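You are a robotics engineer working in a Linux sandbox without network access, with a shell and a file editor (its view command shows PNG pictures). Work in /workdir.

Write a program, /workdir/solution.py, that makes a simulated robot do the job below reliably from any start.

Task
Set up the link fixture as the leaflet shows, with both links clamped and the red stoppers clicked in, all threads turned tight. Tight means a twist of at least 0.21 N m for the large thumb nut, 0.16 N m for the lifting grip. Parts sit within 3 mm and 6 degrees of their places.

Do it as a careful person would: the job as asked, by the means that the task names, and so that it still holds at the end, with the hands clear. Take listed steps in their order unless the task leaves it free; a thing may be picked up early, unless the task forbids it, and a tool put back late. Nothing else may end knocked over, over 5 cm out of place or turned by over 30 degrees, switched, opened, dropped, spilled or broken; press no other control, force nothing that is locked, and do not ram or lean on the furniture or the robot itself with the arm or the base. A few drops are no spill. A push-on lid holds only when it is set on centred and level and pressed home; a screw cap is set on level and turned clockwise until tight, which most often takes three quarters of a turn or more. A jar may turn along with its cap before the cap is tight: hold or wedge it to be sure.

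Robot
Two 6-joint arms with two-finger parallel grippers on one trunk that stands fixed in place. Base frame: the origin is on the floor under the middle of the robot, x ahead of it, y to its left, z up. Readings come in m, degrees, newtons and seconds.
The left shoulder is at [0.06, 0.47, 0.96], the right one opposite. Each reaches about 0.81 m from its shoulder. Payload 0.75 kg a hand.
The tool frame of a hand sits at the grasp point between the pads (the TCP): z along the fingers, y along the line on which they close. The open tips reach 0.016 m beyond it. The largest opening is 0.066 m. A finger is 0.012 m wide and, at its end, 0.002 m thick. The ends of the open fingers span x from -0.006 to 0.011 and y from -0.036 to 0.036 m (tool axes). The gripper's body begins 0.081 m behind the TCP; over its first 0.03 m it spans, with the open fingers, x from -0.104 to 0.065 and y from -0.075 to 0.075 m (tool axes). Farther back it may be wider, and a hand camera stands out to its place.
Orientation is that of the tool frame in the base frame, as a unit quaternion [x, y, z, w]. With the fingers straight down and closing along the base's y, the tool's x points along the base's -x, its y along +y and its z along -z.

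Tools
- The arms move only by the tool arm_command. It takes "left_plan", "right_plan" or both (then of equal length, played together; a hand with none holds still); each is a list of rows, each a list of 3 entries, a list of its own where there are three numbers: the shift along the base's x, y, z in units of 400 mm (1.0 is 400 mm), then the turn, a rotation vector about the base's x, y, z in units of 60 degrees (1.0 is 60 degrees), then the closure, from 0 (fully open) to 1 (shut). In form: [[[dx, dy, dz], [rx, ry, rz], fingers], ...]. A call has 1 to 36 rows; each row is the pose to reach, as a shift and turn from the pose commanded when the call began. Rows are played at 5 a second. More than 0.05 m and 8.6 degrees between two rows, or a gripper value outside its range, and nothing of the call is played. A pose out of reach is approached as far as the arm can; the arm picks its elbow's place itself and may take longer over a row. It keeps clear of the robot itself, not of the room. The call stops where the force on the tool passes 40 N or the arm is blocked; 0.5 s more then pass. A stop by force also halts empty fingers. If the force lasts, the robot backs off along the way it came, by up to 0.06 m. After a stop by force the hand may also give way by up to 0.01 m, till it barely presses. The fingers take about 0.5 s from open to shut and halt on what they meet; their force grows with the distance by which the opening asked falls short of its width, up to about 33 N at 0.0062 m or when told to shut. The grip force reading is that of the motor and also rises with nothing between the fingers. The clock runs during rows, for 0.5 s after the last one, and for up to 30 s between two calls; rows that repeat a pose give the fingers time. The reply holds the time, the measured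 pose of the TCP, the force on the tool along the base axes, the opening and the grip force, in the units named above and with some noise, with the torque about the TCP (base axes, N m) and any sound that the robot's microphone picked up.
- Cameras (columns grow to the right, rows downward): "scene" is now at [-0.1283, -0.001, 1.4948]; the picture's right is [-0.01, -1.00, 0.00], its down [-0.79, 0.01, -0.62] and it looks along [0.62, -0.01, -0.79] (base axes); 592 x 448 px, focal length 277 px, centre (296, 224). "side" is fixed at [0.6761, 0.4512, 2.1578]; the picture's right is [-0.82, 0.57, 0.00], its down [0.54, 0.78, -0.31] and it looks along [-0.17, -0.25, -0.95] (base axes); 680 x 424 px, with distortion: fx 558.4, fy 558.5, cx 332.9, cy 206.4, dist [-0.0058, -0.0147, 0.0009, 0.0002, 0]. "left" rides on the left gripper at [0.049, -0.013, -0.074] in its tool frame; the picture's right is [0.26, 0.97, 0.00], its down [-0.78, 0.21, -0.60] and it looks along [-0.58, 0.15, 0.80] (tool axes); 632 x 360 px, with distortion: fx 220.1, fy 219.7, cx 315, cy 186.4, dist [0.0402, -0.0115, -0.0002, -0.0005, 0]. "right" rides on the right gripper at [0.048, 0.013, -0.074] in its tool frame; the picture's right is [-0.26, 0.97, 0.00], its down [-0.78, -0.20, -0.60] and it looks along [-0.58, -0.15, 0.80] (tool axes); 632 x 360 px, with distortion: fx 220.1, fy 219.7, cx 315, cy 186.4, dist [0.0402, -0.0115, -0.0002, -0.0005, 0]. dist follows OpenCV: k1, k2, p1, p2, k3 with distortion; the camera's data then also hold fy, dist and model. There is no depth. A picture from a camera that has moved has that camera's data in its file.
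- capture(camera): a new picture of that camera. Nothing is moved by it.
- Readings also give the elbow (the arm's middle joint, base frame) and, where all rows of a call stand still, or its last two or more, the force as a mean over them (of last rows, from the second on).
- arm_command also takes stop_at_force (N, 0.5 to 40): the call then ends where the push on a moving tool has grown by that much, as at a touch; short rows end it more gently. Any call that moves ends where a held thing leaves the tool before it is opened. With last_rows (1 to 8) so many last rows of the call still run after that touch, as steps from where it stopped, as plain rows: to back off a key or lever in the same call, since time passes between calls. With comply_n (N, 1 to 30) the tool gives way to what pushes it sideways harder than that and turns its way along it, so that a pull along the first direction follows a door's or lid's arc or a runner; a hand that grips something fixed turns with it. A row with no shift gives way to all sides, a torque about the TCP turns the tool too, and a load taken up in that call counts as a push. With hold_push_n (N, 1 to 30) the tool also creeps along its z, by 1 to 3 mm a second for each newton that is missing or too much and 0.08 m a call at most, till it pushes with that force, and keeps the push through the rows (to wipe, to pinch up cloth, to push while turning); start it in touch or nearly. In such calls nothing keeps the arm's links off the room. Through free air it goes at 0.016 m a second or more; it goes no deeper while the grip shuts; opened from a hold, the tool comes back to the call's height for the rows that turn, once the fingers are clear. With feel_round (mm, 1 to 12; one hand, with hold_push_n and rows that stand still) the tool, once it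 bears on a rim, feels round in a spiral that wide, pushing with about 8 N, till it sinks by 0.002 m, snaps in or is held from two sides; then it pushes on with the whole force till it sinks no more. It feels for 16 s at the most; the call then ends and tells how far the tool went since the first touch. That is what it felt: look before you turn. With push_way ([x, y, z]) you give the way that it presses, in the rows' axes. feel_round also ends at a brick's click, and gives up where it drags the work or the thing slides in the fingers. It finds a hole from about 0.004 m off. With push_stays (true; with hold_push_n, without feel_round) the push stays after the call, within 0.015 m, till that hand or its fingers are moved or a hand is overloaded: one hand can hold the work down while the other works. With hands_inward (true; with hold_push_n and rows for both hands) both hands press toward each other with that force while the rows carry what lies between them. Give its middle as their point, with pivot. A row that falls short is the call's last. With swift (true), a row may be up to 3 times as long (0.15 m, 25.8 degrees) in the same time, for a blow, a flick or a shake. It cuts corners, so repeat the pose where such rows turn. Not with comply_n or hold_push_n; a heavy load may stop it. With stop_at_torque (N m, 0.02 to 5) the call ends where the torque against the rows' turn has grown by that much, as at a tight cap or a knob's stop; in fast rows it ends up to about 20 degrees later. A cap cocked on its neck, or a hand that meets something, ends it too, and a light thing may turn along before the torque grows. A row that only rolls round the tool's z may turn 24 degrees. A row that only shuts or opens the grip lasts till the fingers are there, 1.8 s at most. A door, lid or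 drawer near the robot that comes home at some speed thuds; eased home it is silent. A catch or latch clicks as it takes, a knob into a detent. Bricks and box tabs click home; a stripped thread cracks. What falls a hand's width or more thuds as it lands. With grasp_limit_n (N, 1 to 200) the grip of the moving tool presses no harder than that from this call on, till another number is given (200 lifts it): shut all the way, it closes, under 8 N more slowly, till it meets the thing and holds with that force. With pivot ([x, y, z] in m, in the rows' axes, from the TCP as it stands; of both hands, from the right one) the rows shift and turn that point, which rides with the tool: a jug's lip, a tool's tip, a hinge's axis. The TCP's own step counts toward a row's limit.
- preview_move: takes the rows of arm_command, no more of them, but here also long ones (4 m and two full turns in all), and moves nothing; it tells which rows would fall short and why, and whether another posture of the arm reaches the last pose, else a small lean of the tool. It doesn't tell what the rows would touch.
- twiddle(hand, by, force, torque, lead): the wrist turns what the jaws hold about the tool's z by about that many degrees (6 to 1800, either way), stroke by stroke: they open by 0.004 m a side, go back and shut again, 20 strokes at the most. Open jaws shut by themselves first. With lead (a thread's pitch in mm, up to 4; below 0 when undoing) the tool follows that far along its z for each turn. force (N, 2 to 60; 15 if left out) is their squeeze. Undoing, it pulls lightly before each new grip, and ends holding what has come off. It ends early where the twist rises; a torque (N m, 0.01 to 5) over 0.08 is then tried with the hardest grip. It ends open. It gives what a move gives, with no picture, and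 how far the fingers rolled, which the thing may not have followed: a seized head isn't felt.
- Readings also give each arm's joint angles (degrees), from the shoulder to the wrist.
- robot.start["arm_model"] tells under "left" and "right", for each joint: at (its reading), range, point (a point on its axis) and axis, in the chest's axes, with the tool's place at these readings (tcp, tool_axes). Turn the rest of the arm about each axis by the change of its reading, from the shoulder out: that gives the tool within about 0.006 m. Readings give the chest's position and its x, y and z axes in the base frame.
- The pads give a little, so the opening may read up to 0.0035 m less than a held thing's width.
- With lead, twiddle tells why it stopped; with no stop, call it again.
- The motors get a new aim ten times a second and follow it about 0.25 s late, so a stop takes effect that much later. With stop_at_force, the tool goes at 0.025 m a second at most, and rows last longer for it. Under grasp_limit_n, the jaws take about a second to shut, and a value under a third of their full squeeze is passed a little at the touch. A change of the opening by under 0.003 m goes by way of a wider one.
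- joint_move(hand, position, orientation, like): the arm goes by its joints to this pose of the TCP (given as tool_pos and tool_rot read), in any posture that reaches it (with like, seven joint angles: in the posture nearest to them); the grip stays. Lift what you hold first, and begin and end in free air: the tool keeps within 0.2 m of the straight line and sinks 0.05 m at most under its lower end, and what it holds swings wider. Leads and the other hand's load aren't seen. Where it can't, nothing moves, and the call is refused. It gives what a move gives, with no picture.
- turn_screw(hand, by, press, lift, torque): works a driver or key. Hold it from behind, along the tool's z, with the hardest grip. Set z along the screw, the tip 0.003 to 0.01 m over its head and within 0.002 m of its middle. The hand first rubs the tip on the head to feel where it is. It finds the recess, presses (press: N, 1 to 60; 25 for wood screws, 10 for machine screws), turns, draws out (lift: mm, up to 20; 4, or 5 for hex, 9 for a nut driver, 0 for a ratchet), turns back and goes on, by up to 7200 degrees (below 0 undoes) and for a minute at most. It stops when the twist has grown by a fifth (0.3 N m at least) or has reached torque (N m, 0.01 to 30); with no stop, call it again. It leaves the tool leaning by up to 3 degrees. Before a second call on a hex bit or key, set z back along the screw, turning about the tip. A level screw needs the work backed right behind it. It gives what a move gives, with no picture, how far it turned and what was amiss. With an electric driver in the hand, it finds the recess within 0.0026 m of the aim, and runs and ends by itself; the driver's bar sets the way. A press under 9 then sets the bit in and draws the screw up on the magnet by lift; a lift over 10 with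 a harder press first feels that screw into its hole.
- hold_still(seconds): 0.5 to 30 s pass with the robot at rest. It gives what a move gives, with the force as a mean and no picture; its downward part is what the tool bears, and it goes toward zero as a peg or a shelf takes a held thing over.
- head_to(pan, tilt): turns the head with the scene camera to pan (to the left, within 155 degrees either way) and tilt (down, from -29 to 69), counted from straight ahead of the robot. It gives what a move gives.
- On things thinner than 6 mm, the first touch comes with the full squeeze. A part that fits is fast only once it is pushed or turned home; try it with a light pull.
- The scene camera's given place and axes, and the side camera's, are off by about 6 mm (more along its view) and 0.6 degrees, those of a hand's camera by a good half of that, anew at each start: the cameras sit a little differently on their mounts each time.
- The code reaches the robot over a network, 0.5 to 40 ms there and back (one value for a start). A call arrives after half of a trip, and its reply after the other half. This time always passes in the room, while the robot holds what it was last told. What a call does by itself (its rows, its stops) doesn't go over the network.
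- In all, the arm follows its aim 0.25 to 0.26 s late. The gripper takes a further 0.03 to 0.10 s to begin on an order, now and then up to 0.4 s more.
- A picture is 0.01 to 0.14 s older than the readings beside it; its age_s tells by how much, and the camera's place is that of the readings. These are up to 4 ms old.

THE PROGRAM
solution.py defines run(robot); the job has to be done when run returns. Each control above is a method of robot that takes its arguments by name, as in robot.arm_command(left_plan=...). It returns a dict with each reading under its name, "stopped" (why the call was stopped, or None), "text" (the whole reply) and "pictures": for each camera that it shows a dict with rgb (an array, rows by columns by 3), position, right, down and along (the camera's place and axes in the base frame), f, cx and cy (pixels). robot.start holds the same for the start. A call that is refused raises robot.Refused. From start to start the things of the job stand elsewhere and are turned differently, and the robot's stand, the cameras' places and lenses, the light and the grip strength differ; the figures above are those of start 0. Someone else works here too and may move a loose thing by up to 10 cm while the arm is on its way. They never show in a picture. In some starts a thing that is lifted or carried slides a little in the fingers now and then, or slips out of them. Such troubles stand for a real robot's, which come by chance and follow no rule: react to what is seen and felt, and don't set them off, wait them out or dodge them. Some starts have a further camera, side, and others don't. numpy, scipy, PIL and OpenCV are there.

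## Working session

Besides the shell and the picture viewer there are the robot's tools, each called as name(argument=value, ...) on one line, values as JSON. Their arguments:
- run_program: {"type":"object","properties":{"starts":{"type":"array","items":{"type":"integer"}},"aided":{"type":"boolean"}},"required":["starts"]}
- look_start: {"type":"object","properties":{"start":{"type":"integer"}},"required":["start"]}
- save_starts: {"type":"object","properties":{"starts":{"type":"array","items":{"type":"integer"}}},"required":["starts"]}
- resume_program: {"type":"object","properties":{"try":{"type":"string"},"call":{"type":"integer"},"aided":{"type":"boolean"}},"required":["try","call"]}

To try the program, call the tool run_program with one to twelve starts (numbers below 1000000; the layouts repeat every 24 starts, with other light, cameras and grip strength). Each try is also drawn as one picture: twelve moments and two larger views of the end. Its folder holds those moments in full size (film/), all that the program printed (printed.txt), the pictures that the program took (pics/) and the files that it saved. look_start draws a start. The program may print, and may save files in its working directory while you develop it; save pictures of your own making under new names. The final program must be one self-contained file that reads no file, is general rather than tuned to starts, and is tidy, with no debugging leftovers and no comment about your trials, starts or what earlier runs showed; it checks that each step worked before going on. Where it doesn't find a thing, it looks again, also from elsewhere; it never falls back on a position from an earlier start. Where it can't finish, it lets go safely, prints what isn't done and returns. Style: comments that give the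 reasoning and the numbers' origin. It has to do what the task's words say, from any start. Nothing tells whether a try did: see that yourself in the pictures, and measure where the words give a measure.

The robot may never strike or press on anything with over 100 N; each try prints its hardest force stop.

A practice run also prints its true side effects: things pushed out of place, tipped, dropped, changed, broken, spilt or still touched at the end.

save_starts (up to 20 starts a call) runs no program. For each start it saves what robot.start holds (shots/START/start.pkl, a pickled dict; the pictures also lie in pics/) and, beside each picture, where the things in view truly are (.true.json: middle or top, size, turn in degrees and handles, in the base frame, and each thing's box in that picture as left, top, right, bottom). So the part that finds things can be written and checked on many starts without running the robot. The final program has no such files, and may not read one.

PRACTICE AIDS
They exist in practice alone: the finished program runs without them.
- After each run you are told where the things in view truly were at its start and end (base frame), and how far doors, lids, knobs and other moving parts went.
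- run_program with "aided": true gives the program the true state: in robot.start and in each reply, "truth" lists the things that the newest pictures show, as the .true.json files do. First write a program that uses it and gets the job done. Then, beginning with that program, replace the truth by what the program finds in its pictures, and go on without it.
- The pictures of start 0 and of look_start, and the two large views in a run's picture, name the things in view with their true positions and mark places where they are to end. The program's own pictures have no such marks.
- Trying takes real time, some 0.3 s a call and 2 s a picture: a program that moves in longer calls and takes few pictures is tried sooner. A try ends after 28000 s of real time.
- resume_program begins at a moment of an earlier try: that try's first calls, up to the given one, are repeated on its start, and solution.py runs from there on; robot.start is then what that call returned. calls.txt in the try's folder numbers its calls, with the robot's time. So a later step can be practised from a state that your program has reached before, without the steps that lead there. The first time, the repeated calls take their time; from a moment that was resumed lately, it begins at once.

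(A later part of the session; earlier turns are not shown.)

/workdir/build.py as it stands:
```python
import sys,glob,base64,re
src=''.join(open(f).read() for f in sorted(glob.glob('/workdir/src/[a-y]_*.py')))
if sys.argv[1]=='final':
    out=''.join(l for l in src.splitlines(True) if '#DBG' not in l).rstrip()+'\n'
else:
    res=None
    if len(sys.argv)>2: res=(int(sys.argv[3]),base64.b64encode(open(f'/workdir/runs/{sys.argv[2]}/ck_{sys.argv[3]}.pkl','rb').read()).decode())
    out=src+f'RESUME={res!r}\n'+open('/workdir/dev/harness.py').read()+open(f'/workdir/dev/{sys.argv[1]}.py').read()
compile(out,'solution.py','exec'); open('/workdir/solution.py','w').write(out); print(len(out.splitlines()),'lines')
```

View /workdir/pics/a.png

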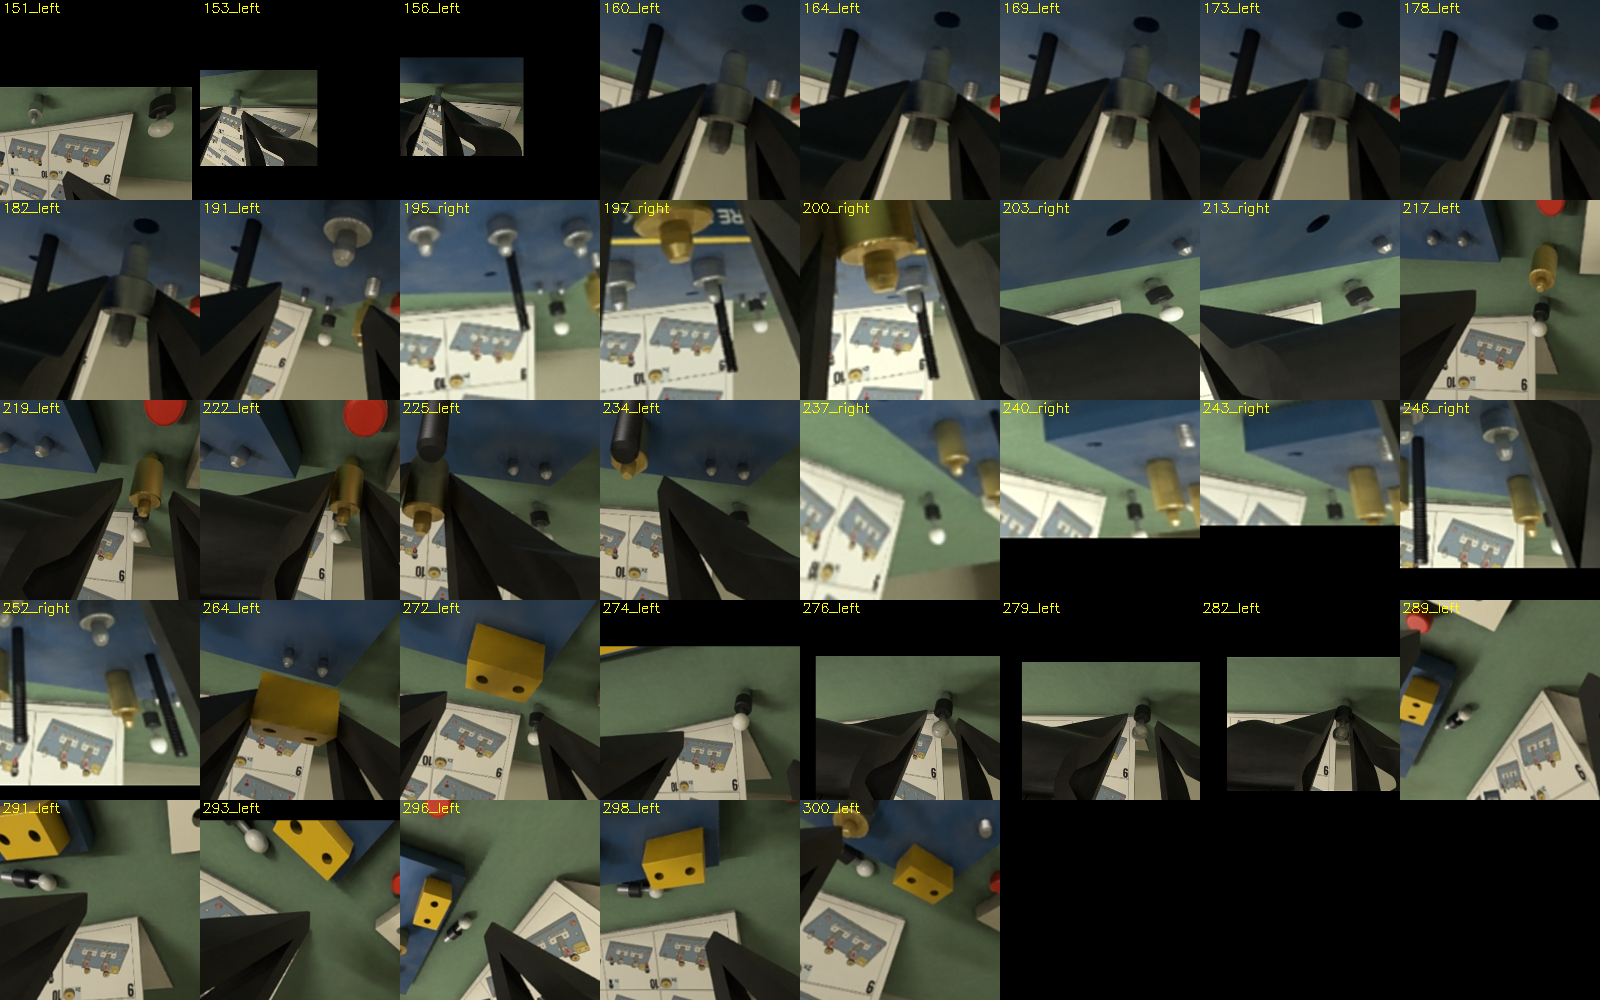

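```bash
cd /workdir && cat src/c_hand.py src/k_hold.py
```

```text
# ----------------------------------------------------------------------------
# The gripper, in its tool frame. The finger's corners were triangulated from
# the hand cameras at several openings; y counts from the finger's inner tip.
# ----------------------------------------------------------------------------

FINGER_TIP = [(8.8, 0.1, 16.3), (-1.3, 0.1, 14.85), (8.8, 0.43, 16.3), (-1.3, 0.43, 14.85)]
FINGER_WAIST = [(-20.3, 5.4, -38.7), (19.3, 5.7, -38.7), (19.3, 26.4, -38.7), (-14, 26.4, -38.7)]
FINGER_KNEE = [(x, y, z) for y in (6.3, 29) for x, z in
               ((20, -41), (24, -44.5), (27, -48), (28, -52), (26.5, -57), (12, -81), (-32, -81))]
WIDEST = 66.0
PAD = (3.5, 0.0, 11.0)  # the middle of the pad's last centimetre


def crate(*spans):
    """Points on the faces of a box, too close together for a stud to pass between them."""
    ticks = [np.linspace(low, high, int((high - low) / 7) + 2) for low, high in spans]
    grid = np.stack(np.meshgrid(*ticks), -1).reshape(-1, 3)
    return grid[np.any(grid[..., None] == spans, axis=(1, 2))]


# The body as one hand's camera shows the other: rail, camera (two boxes), bracket, wrist.
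BODY = np.vstack([crate((-22, 22), (-77, 77), (-103, -76)),
                  crate((18, 58), (-27, 27), (-95, -72)), crate((58, 66), (-27, 27), (-95, -82)),
                  crate((-115, -22), (-24, 24), (-142, -96)),
                  crate((-42, 42), (-42, 42), (-200, -135))])


def both_fingers(pieces, gap):
    return [(np.array(piece) + (0, gap / 2, 0)) * (1, side, 1)
            for piece in pieces for side in (1, -1)]


def finger_outline(gap):
    """The fingers' straight outer edges, by which a hand's camera is located."""
    shape = Shape(both_fingers([FINGER_TIP + FINGER_WAIST], gap))
    x, _, z = shape.points.T
    shape.lengths[(z < -38) | ((z < -23) & (x > 6))] = 0  # these run into or behind the knee
    shape.sharp[:] = False
    return shape


def finger_bulk(gap):
    pieces = [FINGER_TIP + FINGER_WAIST, FINGER_WAIST + FINGER_KNEE]
    return Shape(both_fingers(pieces, gap), spacing=100)


ONE_FINGER = Shape([FINGER_TIP + FINGER_WAIST, FINGER_WAIST + FINGER_KNEE], spacing=3).points


def hand_points(gap):
    return np.vstack([*both_fingers([ONE_FINGER], gap), BODY])


# ----------------------------------------------------------------------------
# Picking a part up, holding it and putting it down.
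# ----------------------------------------------------------------------------

def lookout(arm, tool):
    """A pose aloft from which the camera sees the place of this grasp."""
    rise = (arm.aloft(tool) - tool)[2, 3]
    return arm.aloft(shift(*-0.8 * rise * tool[:2, 2]) @ tool)


def opening(width, tool, obstacles):
    """The widest useful opening that keeps the fingers off their neighbours."""
    return max((min(width + extra, WIDEST) for extra in OPEN_BY),
               key=lambda gap: min(clearance(raised(tool, 2), gap, obstacles), 4) + gap / 10)


def straddle(bench, thing, grasp):
    """Bring the open fingers round a part, with a look from afar and one from 10 mm."""
    arm = grasp.arm
    views = bench.look_from(arm, [lookout(arm, thing.pose @ grasp.tool)])
    bench.confirm(thing, views)
    tool = thing.pose @ grasp.tool
    gap = opening(grasp.width, tool, bench.others(thing)) if grasp.width else 0
    arm.travel(*arm.way_down(tool, 10), gap=gap)
    for tolerance in (2.5, 3, 5):  # the fingertips may bear on what the part lies on
        bench.confirm(thing, [*views, arm.look()])
        tool = thing.pose @ grasp.tool
        goal = shift(*(tool - arm.aim)[:3, 3]) @ arm.aim
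        if gap and abs((inverse(goal) @ arm.pose)[1, 3]) > (gap - grasp.width) / 2 - 1.5:
            arm.descend(raised(goal, 9))  # centred first, or a finger would land on the part
            say("NOTE centred")  #DBG
        arm.descend(goal)
        if np.abs((arm.pose - tool)[:3, 3]).max() < tolerance:
            return
        say("NOTE again", (arm.pose - tool)[:3, 3])  #DBG
        arm.come_again(tool, 10)
    raise Trouble(f"the fingers didn't get round the {thing.kind.name}")


def pick_up(bench, thing, pick, goal):
    grasp, arm = pick.grasp, pick.grasp.arm
    thing.pose = pick.pose
    straddle(bench, thing, grasp)
    arm.set_gap(0)
    say("closed", arm.gap, grasp.width, step_of(inverse(arm.pose) @ thing.pose @ grasp.tool)[:3])  #DBG
    if not -5 < arm.gap - grasp.width < 2:
        raise Trouble(f"the fingers didn't close on the {thing.kind.name}")
    bench.hold = Hold(bench, thing, grasp, goal)
    arm.move(raised(arm.pose, HOVER))
    return bench.hold


def tow(bench, thing, grasp, goal):
    """Slide a far part over the table, with the corner of the shut fingertips in its hole."""
    arm, hole = grasp.arm, apply(grasp.tool, FINGER_TIP[0])
    straddle(bench, thing, grasp)
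    arm.descend(raised(arm.aim, -6), free=False)
    say("NOTE tow in", apply(arm.pose, FINGER_TIP[0]) - apply(thing.pose, hole), arm.force)  #DBG
    move = (apply(goal, hole) - apply(thing.pose, hole))[:2]
    arm.follow(line(arm.pose, shift(*move) @ arm.pose, 6), push=4)
    say("NOTE towed", move, apply(arm.pose, FINGER_TIP[0]) - apply(goal, hole), arm.force, goal[:2, 3], bearing(thing.pose[:3, 0]), bearing(goal[:3, 0]))  #DBG
    arm.move(raised(arm.pose, HOVER))
    thing.pose = goal
    bench.inspect(thing.middle[:2], [thing])


class Hold:
    """A part in a hand, on its way to the pose goal; inside is its pose in the tool frame."""

    def __init__(self, bench, thing, grasp, goal):
        self.bench, self.thing, self.arm, self.goal = bench, thing, grasp.arm, goal
        self.width, self.slid = grasp.width, False
        # The pads centre and square the part; only offsets along them survive the squeeze.
        pad = shift(*thing.kind.pad)
        offset = step_of(inverse(self.arm.pose @ pad) @ thing.pose @ grasp.tool @ pad)
        self.inside = pad @ motion(offset * (1, 0, 1, 0, 1, 0)) @ inverse(grasp.tool @ pad)
        view = self.arm.look()
        self.adopt(view, self.fit(view, self.inside, (1.5, 0.3, 0.3, 0.7, 0.7, 0.7)))
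        self.grasped = self.inside

    @property
    def pose(self):
        return self.arm.pose @ self.inside

    def tool_for(self, pose):
        return pose @ inverse(self.inside)

    def height_over(self, pose):
        return (self.pose - pose)[2, 3]

    def lower(self, pose, height, **options):
        """Go on down toward a pose. The hand isn't turned: that would reverse some joints."""
        tool = shift(*(pose - self.pose + self.arm.pose - self.arm.aim)[:3, 3]) @ self.arm.aim
        self.arm.descend(self.arm.over(tool, height), **options)

    def fit(self, view, inside, sigma, slide=np.zeros(6)):
        """Fit the held part; sigma and slide count along the pads, across them and upward."""
        pad = apply(view.tool, self.thing.kind.pad)
        frame = shift(*pad) @ turn(z=bearing(view.tool[:3, 1]) - 90)
        guess = frame @ motion(slide) @ inverse(frame) @ view.tool @ inside
        fit = Fit(self.thing.shape, [view], guess, frame, sigma, self.bench.blockers(self.thing))
        fit.merit = fit.match - 0.01 * np.linalg.norm((fit.step + slide) * (1.5, 3, 0.3, 1, 1, 1))
        return fit

    def adopt(self, view, fit):
        snap("held", view, [(self.thing, fit.pose)], fit.match, step_of(inverse(view.tool @ shift(*PAD)) @ fit.pose @ inverse(self.inside) @ shift(*PAD)), self.arm.gap)  #DBG
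        self.thing.pose = fit.pose
        self.inside = inverse(view.tool) @ fit.pose
        self.arm.load = apply(self.inside, self.thing.shape.corners)

    def check(self, view):
        """See that the part is still held, and whether it has slid or tipped in the fingers."""
        if self.arm.gap < 2:
            raise Trouble(f"the {self.thing.kind.name} slipped out of the fingers")
        firm = self.fit(view, self.grasped, (0.8, 0.3, 0.3, 0.7, 1, 0.7))
        slid = max((self.fit(view, self.grasped, (1.2, 0.4, 2, 2, 4, 2), (0, 0, rise, 0, tip, 0))
                    for rise, tip in product(range(-15, 4, 3), (-9, 0, 9))),
                   key=lambda fit: fit.merit)
        if slid.merit > firm.merit + 0.1:
            say("SLID", firm.match, slid.match)  #DBG
            self.adopt(view, slid)
            self.grasped, self.slid = self.inside, True
        else:
            self.adopt(view, firm)

    def check_resting(self, view, pose):
        """One picture can't tell nearer from higher; resting at the height of pose settles it."""
        slide = (0, 0, -np.clip(self.height_over(pose), -3, 8), 0, 0, 0)
        fit = self.fit(view, self.inside, (2.5, 0.5, 0.3, 2, 3, 1), slide)
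        if fit.match > self.fit(view, self.inside, (0.8, 0.3, 0.3, 0.7, 1, 0.7)).match - 0.05:
            say("NOTE resting", slide[2])  #DBG
            self.adopt(view, fit)
            self.grasped = self.inside

    def release(self, aside=(0, 0)):
        """Let go and lift the hand off."""
        arm = self.arm
        arm.relax()
        self.thing.pose = self.pose
        arm.load, self.bench.hold = np.zeros((0, 3)), None
        arm.set_gap(opening(self.width, arm.pose, self.bench.others(self.thing)))
        arm.move(shift(*aside, HOVER) @ arm.pose)

    def touch_down(self, pose):
        arm = self.arm
        arm.travel(*arm.way_down(self.tool_for(pose), 20))
        self.check(arm.look())
        if self.slid:
            arm.come_again(self.tool_for(pose), 14)
        self.lower(pose, 6)
        self.lower(pose, -4.5 if self.slid else -2)

    def set_down(self, pose):
        self.touch_down(pose)
        self.release()
        self.thing.pose = pose

    def lay_flat(self, pose):
        """Set a flat part down on one of its edges, and let it sink on its underside."""
        self.touch_down(pose)
        if lying(pose):
            self.swing_down(pose)
        self.release(aside=-30 * unit(pose[:2, 2]))
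        self.bench.inspect(self.thing.middle[:2], [self.thing])

    def swing_down(self, pose):
        """Lead a part that stands on its end down; held with only 5 N, it pivots in the pads."""
        arm, others = self.arm, self.bench.others(self.thing)
        foot, pad = (*pose[:2, 3], TABLE), apply(arm.pose, PAD)
        axis = np.cross(pose[:3, 2], UP)
        arc = [shift(*apply(about(foot, turn(*angle * axis)), pad) - pad) @ arm.pose
               for angle in range(0, 80, 5)]
        # From 25 degrees on it would go the rest of the way by itself.
        free = takewhile(lambda tool: clearance(tool, WIDEST, others) > 5, arc[6:])
        try:
            arm.follow(arc[:1], push=2, grasp_limit_n=5)
            arm.follow([*arc[1:6], *free], push=2)
            say("NOTE laid", (arm.pose - arm.aim)[:3, 3], arm.force, arm.gap)  #DBG
        finally:
            arm.play([arm.command], grasp_limit_n=200)

    def set_down_here(self):
        """The last resort: lower the part till the arm no longer follows, and let go."""
        arm = self.arm
        arm.move(arm.pose)
        while (arm.pose - arm.aim)[2, 3] < 6 and arm.aim[2, 3] > TABLE:
            arm.descend(raised(arm.aim, -5), free=False)
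        self.release()

    def put_aside(self):
        """Set the part down on the free spot where that is easiest."""
        rest = Thing(self.thing.kind, self.goal).rest
        poses = np.concatenate([shift(*spot, TABLE) @ hinge(2, range(0, 360, 15)) @ rest
                                for spot in self.bench.free_spots(self.thing)])
        costs = strain(self.arm, self.tool_for(poses), self.thing.kind)
        for k in np.flatnonzero(np.isfinite(costs)):
            costs[k] += min(50, crowding(clearance(
                raised(self.tool_for(poses[k]), 6), self.width + OPEN_BY[-1],
                self.bench.others(self.thing))))
        self.set_down(poses[costs.argmin()])
```

```bash
cd /workdir && cp solution.py /tmp/final_032.py && cp -r src /tmp/src_bak8 && cat > solution.py <<'EOF'
def run(robot):
    print(robot.start.get("text"))
    print(robot.start.get("stopped"))
    for c in ("side","left"):
        robot.capture(camera=c)
    for i in range(3):
        print(robot.hold_still(seconds=0.5)["text"][-200:])
        robot.capture(camera="side")
EOF
```

```text
(no output)
```

resume_program(try="032_start134", call=248)

```text
start 134: the program ran to its end; ended at 421 s after 8 calls; force stops 0; side effects: none; picture: runs/033_start134/film.png
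truly, at the start (base frame, m): locating pin middle [0.47, 0.432, 0.758], turned 120.0 degrees; locating pin middle [0.687, 0.113, 0.758], turned 13.0 degrees; locating pin middle [0.46, 0.299, 0.758], turned -170.0 degrees; locating pin middle [0.681, 0.071, 0.758], turned 16.0 degrees; heel post middle [0.63, 0.204, 0.766], turned 100.0 degrees; heel post middle [0.416, -0.011, 0.766], turned 51.0 degrees; datum ball pin middle [0.691, 0.197, 0.765], turned 102.0 degrees; setting block middle [0.517, -0.343, 0.752], turned 73.0 degrees; milled link middle [0.394, 0.425, 0.748], turned -152.0 degrees; fixture strap middle [0.374, 0.047, 0.746], turned 94.0 degrees; thick washer middle [0.471, -0.181, 0.758], turned -77.0 degrees; milled link middle [0.411, 0.23, 0.748], turned -48.0 degrees; fixture strap middle [0.585, -0.25, 0.746], turned 20.0 degrees; thick washer middle [0.484, -0.235, 0.758], turned -77.0 degrees; chip stopper middle [0.394, 0.35, 0.749], turned -7.0 degrees; chip stopper middle [0.589, 0.21, 0.749], turned 1.0 degrees
truly, at the end (base frame, m): locating pin middle [0.507, 0.045, 0.767], turned 80.0 degrees; locating pin middle [0.507, -0.059, 0.767], turned -27.0 degrees; locating pin middle [0.507, -0.005, 0.767], turned 142.0 degrees; locating pin middle [0.507, 0.099, 0.767], turned 65.0 degrees; heel post middle [0.588, 0.072, 0.775], turned 102.0 degrees; heel post middle [0.588, -0.032, 0.775], turned 23.0 degrees; datum ball pin middle [0.656, 0.087, 0.749], turned 165.0 degrees; setting block middle [0.608, 0.138, 0.775], turned 89.0 degrees; milled link middle [0.394, 0.425, 0.748], turned -152.0 degrees; fixture strap middle [0.374, 0.047, 0.746], turned 94.0 degrees; thick washer middle [0.471, -0.181, 0.758], turned -77.0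 degrees; milled link middle [0.411, 0.23, 0.748], turned -48.0 degrees; fixture strap middle [0.585, -0.25, 0.746], turned 20.0 degrees; thick washer middle [0.484, -0.235, 0.758], turned -77.0 degrees; chip stopper middle [0.394, 0.35, 0.749], turned -7.0 degrees; large thumb nut middle [0.385, -0.341, 0.748], turned 178.0 degrees
time_s: 418.0
left_tool_pos: [0.6592, 0.1627, 0.8866]
left_tool_rot: [0.177, 0.953, -0.04, 0.243]
left_force: [-6.8, 5.4, -0.9]
left_torque: [-0.18, -0.02, -0.08]
left_finger_gap: 0.0
left_grip_force: 25.7
left_joint angles: [28.4, 55.0, 0.0, 39.0, -4.9, 57.9, 8.9]
left_elbow: [0.3087, 0.3364, 1.0832]
right_tool_pos: [0.3813, -0.4778, 0.9949]
right_tool_rot: [-0.018, 1.0, -0.012, 0.012]
right_force: [0.8, -0.8, -0.4]
right_torque: [0.04, 0.07, 0.02]
right_finger_gap: 0.0385
right_grip_force: 0.1
right_joint angles: [-0.5, -6.6, 0.0, 110.2, -1.4, 75.0, -2.3]
right_elbow: [0.0848, -0.4697, 1.2643]
left joints allow a turn about the tool's z of: [180.0, -160.0]
chest position: [0.0002, 0.0002, 0.96]
chest axes: [[1.0, -0.0001, -0.0001], [0.0001, 1.0, -0.0001], [0.0001, 0.0001, 1.0]]
head pan, tilt: [0.1, 50.0]
stopped in row 8 (left hand): the held thing left the tool; the commanded pose is now the measured one
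stopped in row 8 (left hand): the held thing left the tool; the commanded pose is now the measured one
 0.0, 110.2, -1.4, 75.0, -2.3]
right_elbow: [0.0848, -0.4697, 1.2643]
chest position: [0.0002, 0.0001, 0.96]
chest axes: [[1.0, 0.0, 0.0], [0.0, 1.0, 0.0], [0.0, 0.0, 1.0]]
head pan, tilt: [0.1, 50.0]
 0.0, 110.2, -1.4, 75.0, -2.3]
right_elbow: [0.0848, -0.4697, 1.2643]
chest position: [0.0002, 0.0001, 0.96]
chest axes: [[1.0, 0.0, 0.0], [0.0, 1.0, 0.0], [0.0, 0.0, 1.0]]
head pan, tilt: [0.1, 50.0]
 0.0, 110.2, -1.4, 75.0, -2.3]
right_elbow: [0.0848, -0.4697, 1.2643]
chest position: [0.0002, 0.0001, 0.96]
chest axes: [[1.0, 0.0, 0.0], [0.0, 1.0, 0.0], [0.0, 0.0, 1.0]]
head pan, tilt: [0.1, 50.0]
```

```bash
cd /workdir && python build.py final && cmp solution.py /tmp/final_032.py; ls -d runs/* | wc -l; grep -l "" runs/*/say.txt | wc -l; grep -i -E "slipped|left the tool" runs/*/say.txt | cut -c1-200; echo; for d in runs/0{21,22,23,24,25,26,27,28,29,30,31}_*; do echo $d $(wc -l < $d/calls.txt) $(tail -n 30 $d/printed.txt | grep -E "Stopped|set up" | cut -c1-100); done
```

```text
2291 lines
124
98
runs/009_start14/say.txt:82 155s TROUBLE the locating pin slipped out of the fingers
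runs/009_start3/say.txt:134 226s TEXT stopped in row 13 (left hand): the held thing left the tool; the commanded pose is now the measured one ['heard: thud', 'stopped in row 13 (left hand): the held t
runs/009_start3/say.txt:135 226s TROUBLE stopped in row 13 (left hand): the held thing left the tool; the commanded pose is now the measured one
runs/011_start1/say.txt:216 360s TEXT stopped in row 25 (left hand): the held thing left the tool; the commanded pose is now the measured one ['stopped in row 25 (left hand): the held thing left the t
runs/011_start1/say.txt:224 372s TEXT stopped in row 5 (left hand): the held thing left the tool; the commanded pose is now the measured one ['stopped in row 5 (left hand): the held thing left the too
runs/011_start2/say.txt:325 529s TEXT stopped in row 12 (left hand): the held thing left the tool; the commanded pose is now the measured one ['stopped in row 12 (left hand): the held thing left the t
runs/011_start2/say.txt:333 542s TEXT stopped in row 19 (left hand): the held thing left the tool; the commanded pose is now the measured one ['stopped in row 19 (left hand): the held thing left the t
runs/011_start5/say.txt:82 137s TEXT stopped in row 3 (left hand): the held thing left the tool; the commanded pose is now the measured one ['stopped in row 3 (left hand): the held thing left the tool
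runs/011_start5/say.txt:82 137s TROUBLE stopped in row 3 (left hand): the held thing left the tool; the commanded pose is now the measured one
runs/012_start5/say.txt:117 193s TEXT stopped in row 8 (left hand): the held thing left the tool; the commanded pose is now the measured one ['stopped in row 8 (left hand): the held thing left the too
runs/012_start5/say.txt:117 193s TROUBLE stopped in row 8 (left hand): the held thing left the tool; the commanded p
runs/018_start8/say.txt:455 827s TEXT stopped in row 1 (right hand): the held thing left the tool; the commanded pose is now the measured one ['stopped in row 1 (right hand): the held thing left the t
runs/018_start8/say.txt:455 827s TROUBLE stopped in row 1 (right hand): the held thing left the tool; the commanded 
runs/021_start26/say.txt:333 555s TEXT stopped in row 2 (left hand): the held thing left the tool; the commanded pose is now the measured one ['stopped in row 2 (left hand): the held thing left the to
runs/021_start26/say.txt:333 555s TROUBLE stopped in row 2 (left hand): the held thing left the tool; the commanded p
runs/021_start40/say.txt:166 423s TEXT stopped in row 9 (left hand): the held thing left the tool; the commanded pose is now the measured one ['stopped in row 9 (left hand): the held thing left the to
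runs/021_start40/say.txt:166 423s TROUBLE stopped in row 9 (left hand): the held thing left the tool; the commanded p
runs/021_start40/say.txt:397 879s TEXT stopped in row 6 (left hand): the held thing left the tool; the commanded pose is now the measured one ['stopped in row 6 (left hand): the held thing left the to
runs/021_start40/say.txt:397 879s TROUBLE stopped in row 6 (left hand): the held thing left the tool; the commanded p
runs/021_start40/say.txt:415 923s TEXT stopped in row 22 (right hand): the held thing left the tool; the commanded pose is now the measured one ['stopped in row 22 (right hand): the held thing left th
runs/021_start40/say.txt:415 923s TROUBLE stopped in row 22 (right hand): the held thing left the tool; the commanded
runs/021_start44/say.txt:418 731s TEXT stopped in row 3 (right hand): the held thing left the tool; the commanded pose is now the measured one ['stopped in row 3 (right hand): the held thing left the 
runs/021_start44/say.txt:418 731s TROUBLE stopped in row 3 (right hand): the held thing left the tool; the commanded 
runs/021_start49/say.txt:201 351s TEXT stopped in row 14 (left hand): the held thing left the tool; the commanded pose is now the measured one ['heard: thud', 'stopped in row 14 (left hand): the held 
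runs/021_start49/say.txt:201 351s TROUBLE stopped in row 14 (left hand): the held thing left the tool; the commanded 
runs/022_start27/say.txt:321 543s TEXT stopped in row 12 (right hand): the held thing left the tool; the commanded pose is now the measured one ['heard: thud', 'stopped in row 12 (right hand): the hel
runs/022_start27/say.txt:321 543s TROUBLE stopped in row 12 (right hand): the held thing left the tool; the commanded
runs/022_start35/say.txt:113 199s TEXT stopped in row 2 (left hand): the held thing left the tool; the commanded pose is now the measured one ['stopped in row 2 (left hand): the held thing left the to
runs/022_start35/say.txt:113 199s TROUBLE stopped in row 2 (left hand): the held thing left the tool; the commanded p
runs/022_start35/say.txt:225 403s TEXT stopped in row 6 (left hand): the held thing left the tool; the commanded pose is now the measured one ['stopped in row 6 (left hand): the held thing left the to
runs/022_start35/say.txt:225 403s TROUBLE stopped in row 6 (left hand): the held thing left the tool; the commanded p
runs/022_start42/say.txt:350 591s TEXT stopped in row 14 (right hand): the held thing left the tool; the commanded pose is now the measured one ['heard: thud', 'stopped in row 14 (right hand): the hel
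runs/022_start42/say.txt:350 591s TROUBLE stopped in row 14 (right hand): the held thing left the tool; the commanded
runs/022_start61/say.txt:443 778s TEXT stopped in row 13 (left hand): the held thing left the tool; the commanded pose is now the measured one ['stopped in row 13 (left hand): the held thing left the 
runs/022_start61/say.txt:443 778s TROUBLE stopped in row 13 (left hand): the held thing left the tool; the commanded 
runs/023_start27/say.txt:321 543s TEXT stopped in row 12 (right hand): the held thing left the tool; the commanded pose is now the measured one ['heard: thud', 'stopped in row 12 (right hand): the hel
runs/023_start27/say.txt:321 543s TROUBLE stopped in row 12 (right hand): the held thing left the tool; the commanded
runs/025_start67/say.txt:246 441s TROUBLE drill: the held thing left the tool
runs/025_start67/say.txt:264 474s TROUBLE drill: the held thing left the tool
runs/025_start67/say.txt:316 563s TROUBLE drill: the held thing left the tool
runs/025_start67/say.txt:350 619s TROUBLE drill: the held thing left the tool
runs/025_start67/say.txt:940 1778s TROUBLE drill: the held thing left the tool
runs/025_start67/say.txt:976 1852s TROUBLE drill: the held thing left the tool
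runs/025_start67/say.txt:1000 1914s TROUBLE drill: the held thing left the tool
runs/025_start67/say.txt:1018 1958s TROUBLE drill: the held thing left the tool
runs/025_start67/say.txt:1042 2018s TROUBLE drill: the held thing left the tool
runs/025_start67/say.txt:1060 2056s TROUBLE drill: the held thing left the tool
runs/025_start67/say.txt:1078 2095s TROUBLE drill: the held thing left the tool
runs/025_start67/say.txt:1146 2216s TROUBLE drill: the held thing left the tool
runs/025_start69/say.txt:257 431s TROUBLE drill: the held thing left the tool
runs/025_start69/say.txt:275 461s TROUBLE drill: the held thing left the tool
runs/025_start69/say.txt:489 877s TROUBLE drill: the held thing left the tool
runs/025_start69/say.txt:750 1410s TROUBLE drill: the held thing left the tool
runs/025_start69/say.txt:785 1478s TROUBLE drill: the held thing left the tool
runs/025_start69/say.txt:920 1744s TROUBLE drill: the held thing left the tool
runs/025_start69/say.txt:938 1790s TROUBLE drill: the held thing left the tool
runs/025_start69/say.txt:956 1835s TROUBLE drill: the held thing left the tool
runs/025_start69/say.txt:974 1884s TROUBLE drill: the held thing left the tool
runs/025_start69/say.txt:1005 1996s TROUBLE drill: the held thing left the tool
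runs/025_start69/say.txt:1051 2130s TROUBLE drill: the held thing left the tool
runs/025_start69/say.txt:1071 2201s TROUBLE drill: the held thing left the tool
runs/025_start69/say.txt:1299 2720s TROUBLE drill: the held thing left the tool
runs/025_start70/say.txt:223 399s TROUBLE drill: the held thing left the tool
runs/025_start70/say.txt:304 553s TROUBLE drill: the held thing left the tool
runs/025_start70/say.txt:359 652s TROUBLE drill: the held thing left the tool
runs/025_start70/say.txt:806 1549s TROUBLE drill: the held thing left the tool
runs/025_start70/say.txt:865 1707s TROUBLE drill: the held thing left the tool
runs/025_start70/say.txt:1125 2356s TROUBLE drill: the held thing left the tool
runs/025_start71/say.txt:114 200s TEXT stopped in row 11 (left hand): the held thing left the tool; the commanded pose is now the measured one ['heard: thud', 'stopped in row 11 (left hand): the held 
runs/025_start71/say.txt:114 200s TROUBLE stopped in row 11 (left hand): the held thing left the tool; the commanded 
runs/025_start71/say.txt:257 450s TROUBLE drill: the held thing left the tool
runs/025_start71/say.txt:275 484s TROUBLE drill: the held thing left the tool
runs/025_start71/say.txt:330 574s TROUBLE drill: the held thing left the tool
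runs/025_start71/say.txt:399 744s TROUBLE drill: the held thing left the tool
runs/025_start71/say.txt:480 938s TROUBLE drill: the held thing left the tool
runs/025_start71/say.txt:542 1103s TROUBLE drill: the held thing left the tool
runs/025_start77/say.txt:224 384s TROUBLE drill: the held thing left the tool
runs/025_start77/say.txt:254 461s TEXT stopped in row 9 (left hand): the held thing left the tool; the commanded pose is now the measured one ['stopped in row 9 (left hand): the held thing left the to
runs/025_start77/say.txt:254 461s TROUBLE stopped in row 9 (left hand): the held thing left the tool; the commanded p
runs/025_start77/say.txt:297 558s TROUBLE drill: the held thing left the tool
runs/025_start77/say.txt:427 839s TROUBLE drill: the held thing left the tool
runs/025_start77/say.txt:518 1024s TROUBLE drill: the held thing left the tool
runs/025_start77/say.txt:620 1254s TROUBLE drill: the held thing left the tool
runs/025_start77/say.txt:657 1326s TROUBLE drill: the held thing left the tool
runs/025_start77/say.txt:681 1398s TROUBLE drill: the held thing left the tool
runs/025_start77/say.txt:699 1446s TROUBLE drill: the held thing left the tool
runs/025_start77/say.txt:723 1510s TROUBLE drill: the held thing left the tool
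runs/025_start77/say.txt:741 1559s TROUBLE drill: the held thing left the tool
runs/025_start78/say.txt:371 635s TROUBLE drill: the held thing left the tool
runs/025_start78/say.txt:428 740s TROUBLE drill: the held thing left the tool
runs/025_start78/say.txt:463 806s TROUBLE drill: the held thing left the tool
runs/025_start78/say.txt:481 847s TROUBLE drill: the held thing left the tool
runs/025_start78/say.txt:499 887s TROUBLE drill: the held thing left the tool
runs/025_start78/say.txt:517 929s TROUBLE drill: the held thing left the tool
runs/025_start78/say.txt:542 995s TROUBLE drill: the held thing left the tool
runs/025_start78/say.txt:560 1033s TROUBLE drill: the held thing left the tool
runs/025_start78/say.txt:632 1158s TROUBLE drill: the held thing left the tool
runs/025_start78/say.txt:1003 1904s TROUBLE drill: the held thing left the tool
runs/025_start80/say.txt:315 531s TROUBLE drill: the held thing left the tool
runs/025_start80/say.txt:333 567s TROUBLE drill: the held thing left the tool
runs/025_start80/say.txt:387 664s TROUBLE drill: the held thing left the tool
runs/025_start80/say.txt:405 707s TROUBLE drill: the held thing left the tool
runs/025_start80/say.txt:423 750s TROUBLE drill: the held thing left the tool
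runs/025_start80/say.txt:456 850s TROUBLE drill: the held thing left the tool
runs/025_start80/say.txt:581 1159s TROUBLE drill: the held thing left the tool
runs/025_start82/say.txt:205 364s TROUBLE drill: the held thing left the tool
runs/025_start82/say.txt:246 444s TROUBLE drill: the held thing left the tool
runs/025_start82/say.txt:904 1835s TROUBLE drill: the held thing left the tool
runs/025_start82/say.txt:922 1880s TROUBLE drill: the held thing left the tool
runs/026_start73/say.txt:169 295s TROUBLE drill: the held thing left the tool
runs/026_start73/say.txt:540 1090s TROUBLE drill: the held thing left the tool
runs/026_start73/say.txt:564 1163s TEXT stopped in row 3 (left hand): the held thing left the tool; the commanded pose is now the measured one ['stopped in row 3 (left hand): the held thing left the t
runs/026_start73/say.txt:564 1163s TROUBLE stopped in row 3 (left hand): the held thing left the tool; the commanded p
runs/026_start75/say.txt:99 181s TROUBLE drill: the held thing left the tool
runs/026_start75/say.txt:170 293s TROUBLE drill: the held thing left the tool
runs/026_start75/say.txt:188 324s TROUBLE drill: the held thing left the tool
runs/026_start75/say.txt:387 752s TROUBLE drill: the held thing left the tool
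runs/026_start83/say.txt:148 247s TROUBLE drill: the held thing left the tool
runs/026_start83/say.txt:166 282s TROUBLE drill: the held thing left the tool
runs/026_start83/say.txt:387 755s TROUBLE drill: the held thing left the tool
runs/026_start83/say.txt:425 882s TROUBLE drill: the held thing left the tool
runs/026_start83/say.txt:443 918s TROUBLE drill: the held thing left the tool
runs/026_start83/say.txt:461 955s TROUBLE drill: the held thing left the tool
runs/026_start86/say.txt:133 239s TROUBLE drill: the held thing left the tool
runs/026_start86/say.txt:201 367s TROUBLE drill: the held thing left the tool
runs/026_start86/say.txt:417 772s TROUBLE drill: the held thing left the tool
runs/026_start86/say.txt:437 836s TROUBLE drill: the held thing left the tool
runs/026_start86/say.txt:499 1002s TROUBLE drill: the held thing left the tool
runs/026_start86/say.txt:615 1311s TROUBLE drill: the held thing left the tool
runs/026_start91/say.txt:80 153s TROUBLE drill: the held thing left the tool
runs/026_start91/say.txt:98 182s TROUBLE drill: the held thing left the tool
runs/026_start91/say.txt:329 619s TROUBLE drill: the held thing left the tool
runs/026_start91/say.txt:347 648s TROUBLE drill: the held thing left the tool
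runs/026_start94/say.txt:132 233s TROUBLE drill: the held thing left the tool
runs/026_start94/say.txt:156 282s TROUBLE drill: the held thing left the tool
runs/026_start94/say.txt:400 732s TEXT stopped in row 9 (right hand): the held thing left the tool; the commanded pose is now the measured one ['stopped in row 9 (right hand): the held thing left the 
runs/026_start94/say.txt:400 732s TROUBLE stopped in row 9 (right hand): the held thing left the tool; the commanded 
runs/027_start94/say.txt:241 464s TEXT stopped in row 10 (right hand): the held thing left the tool; the commanded pose is now the measured one ['stopped in row 10 (right hand): the held thing left th
runs/027_start94/say.txt:241 464s TROUBLE stopped in row 10 (right hand): the held thing left the tool; the commanded
runs/028_start105/say.txt:222 379s TEXT stopped in row 9 (left hand): the held thing left the tool; the commanded pose is now the measured one ['stopped in row 9 (left hand): the held thing left the t
runs/028_start105/say.txt:222 379s TROUBLE stopped in row 9 (left hand): the held thing left the tool; the commanded p
runs/028_start96/say.txt:467 820s TEXT stopped in row 8 (right hand): the held thing left the tool; the commanded pose is now the measured one ['stopped in row 8 (right hand): the held thing left the 
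runs/028_start96/say.txt:467 820s TROUBLE stopped in row 8 (right hand): the held thing left the tool; the commanded 
runs/028_start98/say.txt:184 309s TEXT stopped in row 12 (left hand): the held thing left the tool; the commanded pose is now the measured one ['stopped in row 12 (left hand): the held thing left the 
runs/028_start98/say.txt:184 309s TROUBLE stopped in row 12 (left hand): the held thing left the tool; the commanded 
runs/030_start115/say.txt:79 148s TEXT stopped in row 1 (left hand): the held thing left the tool; the commanded pose is now the measured one ['stopped in row 1 (left hand): the held thing left the to
runs/030_start115/say.txt:79 148s TROUBLE stopped in row 1 (left hand): the held thing left the tool; the commanded p

runs/021_start26 887
runs/021_start28 865
runs/021_start33 952
runs/021_start36 961
runs/021_start38 934
runs/021_start40 931
runs/021_start44 936
runs/021_start49 414
runs/022_start24 1160
runs/022_start27 364
runs/022_start35 1118
runs/022_start39 924
runs/022_start41 870
runs/022_start42 853
runs/022_start55 927
runs/022_start61 1010
runs/023_start27 545
runs/024_start27 707
runs/025_start67 1789
runs/025_start69 1308
runs/025_start70 1146
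runs/025_start71 1004
runs/025_start77 755
runs/025_start78 1092
runs/025_start80 821
runs/025_start82 1104
runs/026_start73 631
runs/026_start75 401
runs/026_start83 567
runs/026_start86 778
runs/026_start91 1071
runs/026_start94 432
runs/027_start73 250
runs/027_start86 330
runs/027_start91 265
runs/027_start94 256
runs/028_start100 1041 Stopped, because no washer was found. Not done:
runs/028_start103 399 Stopped, because no locating pin was found. Not done:
runs/028_start105 410 Stopped, because no red stopper was within reach. Not done:
runs/028_start108 910 The fixture is set up.
runs/028_start109 919 The fixture is set up.
runs/028_start111 860 The fixture is set up.
runs/028_start96 957 The fixture is set up.
runs/028_start98 195 Stopped, because no setting block was within reach. Not done:
runs/029_start100 430
runs/030_start112 916 The fixture is set up.
runs/030_start113 898 The fixture is set up.
runs/030_start114 875 The fixture is set up.
runs/030_start115 964 The fixture is set up.
runs/030_start116 974 The fixture is set up.
runs/030_start122 887 The fixture is set up.
runs/030_start127 966 The fixture is set up.
runs/030_start129 1012 The fixture is set up.
runs/031_start129 340
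```

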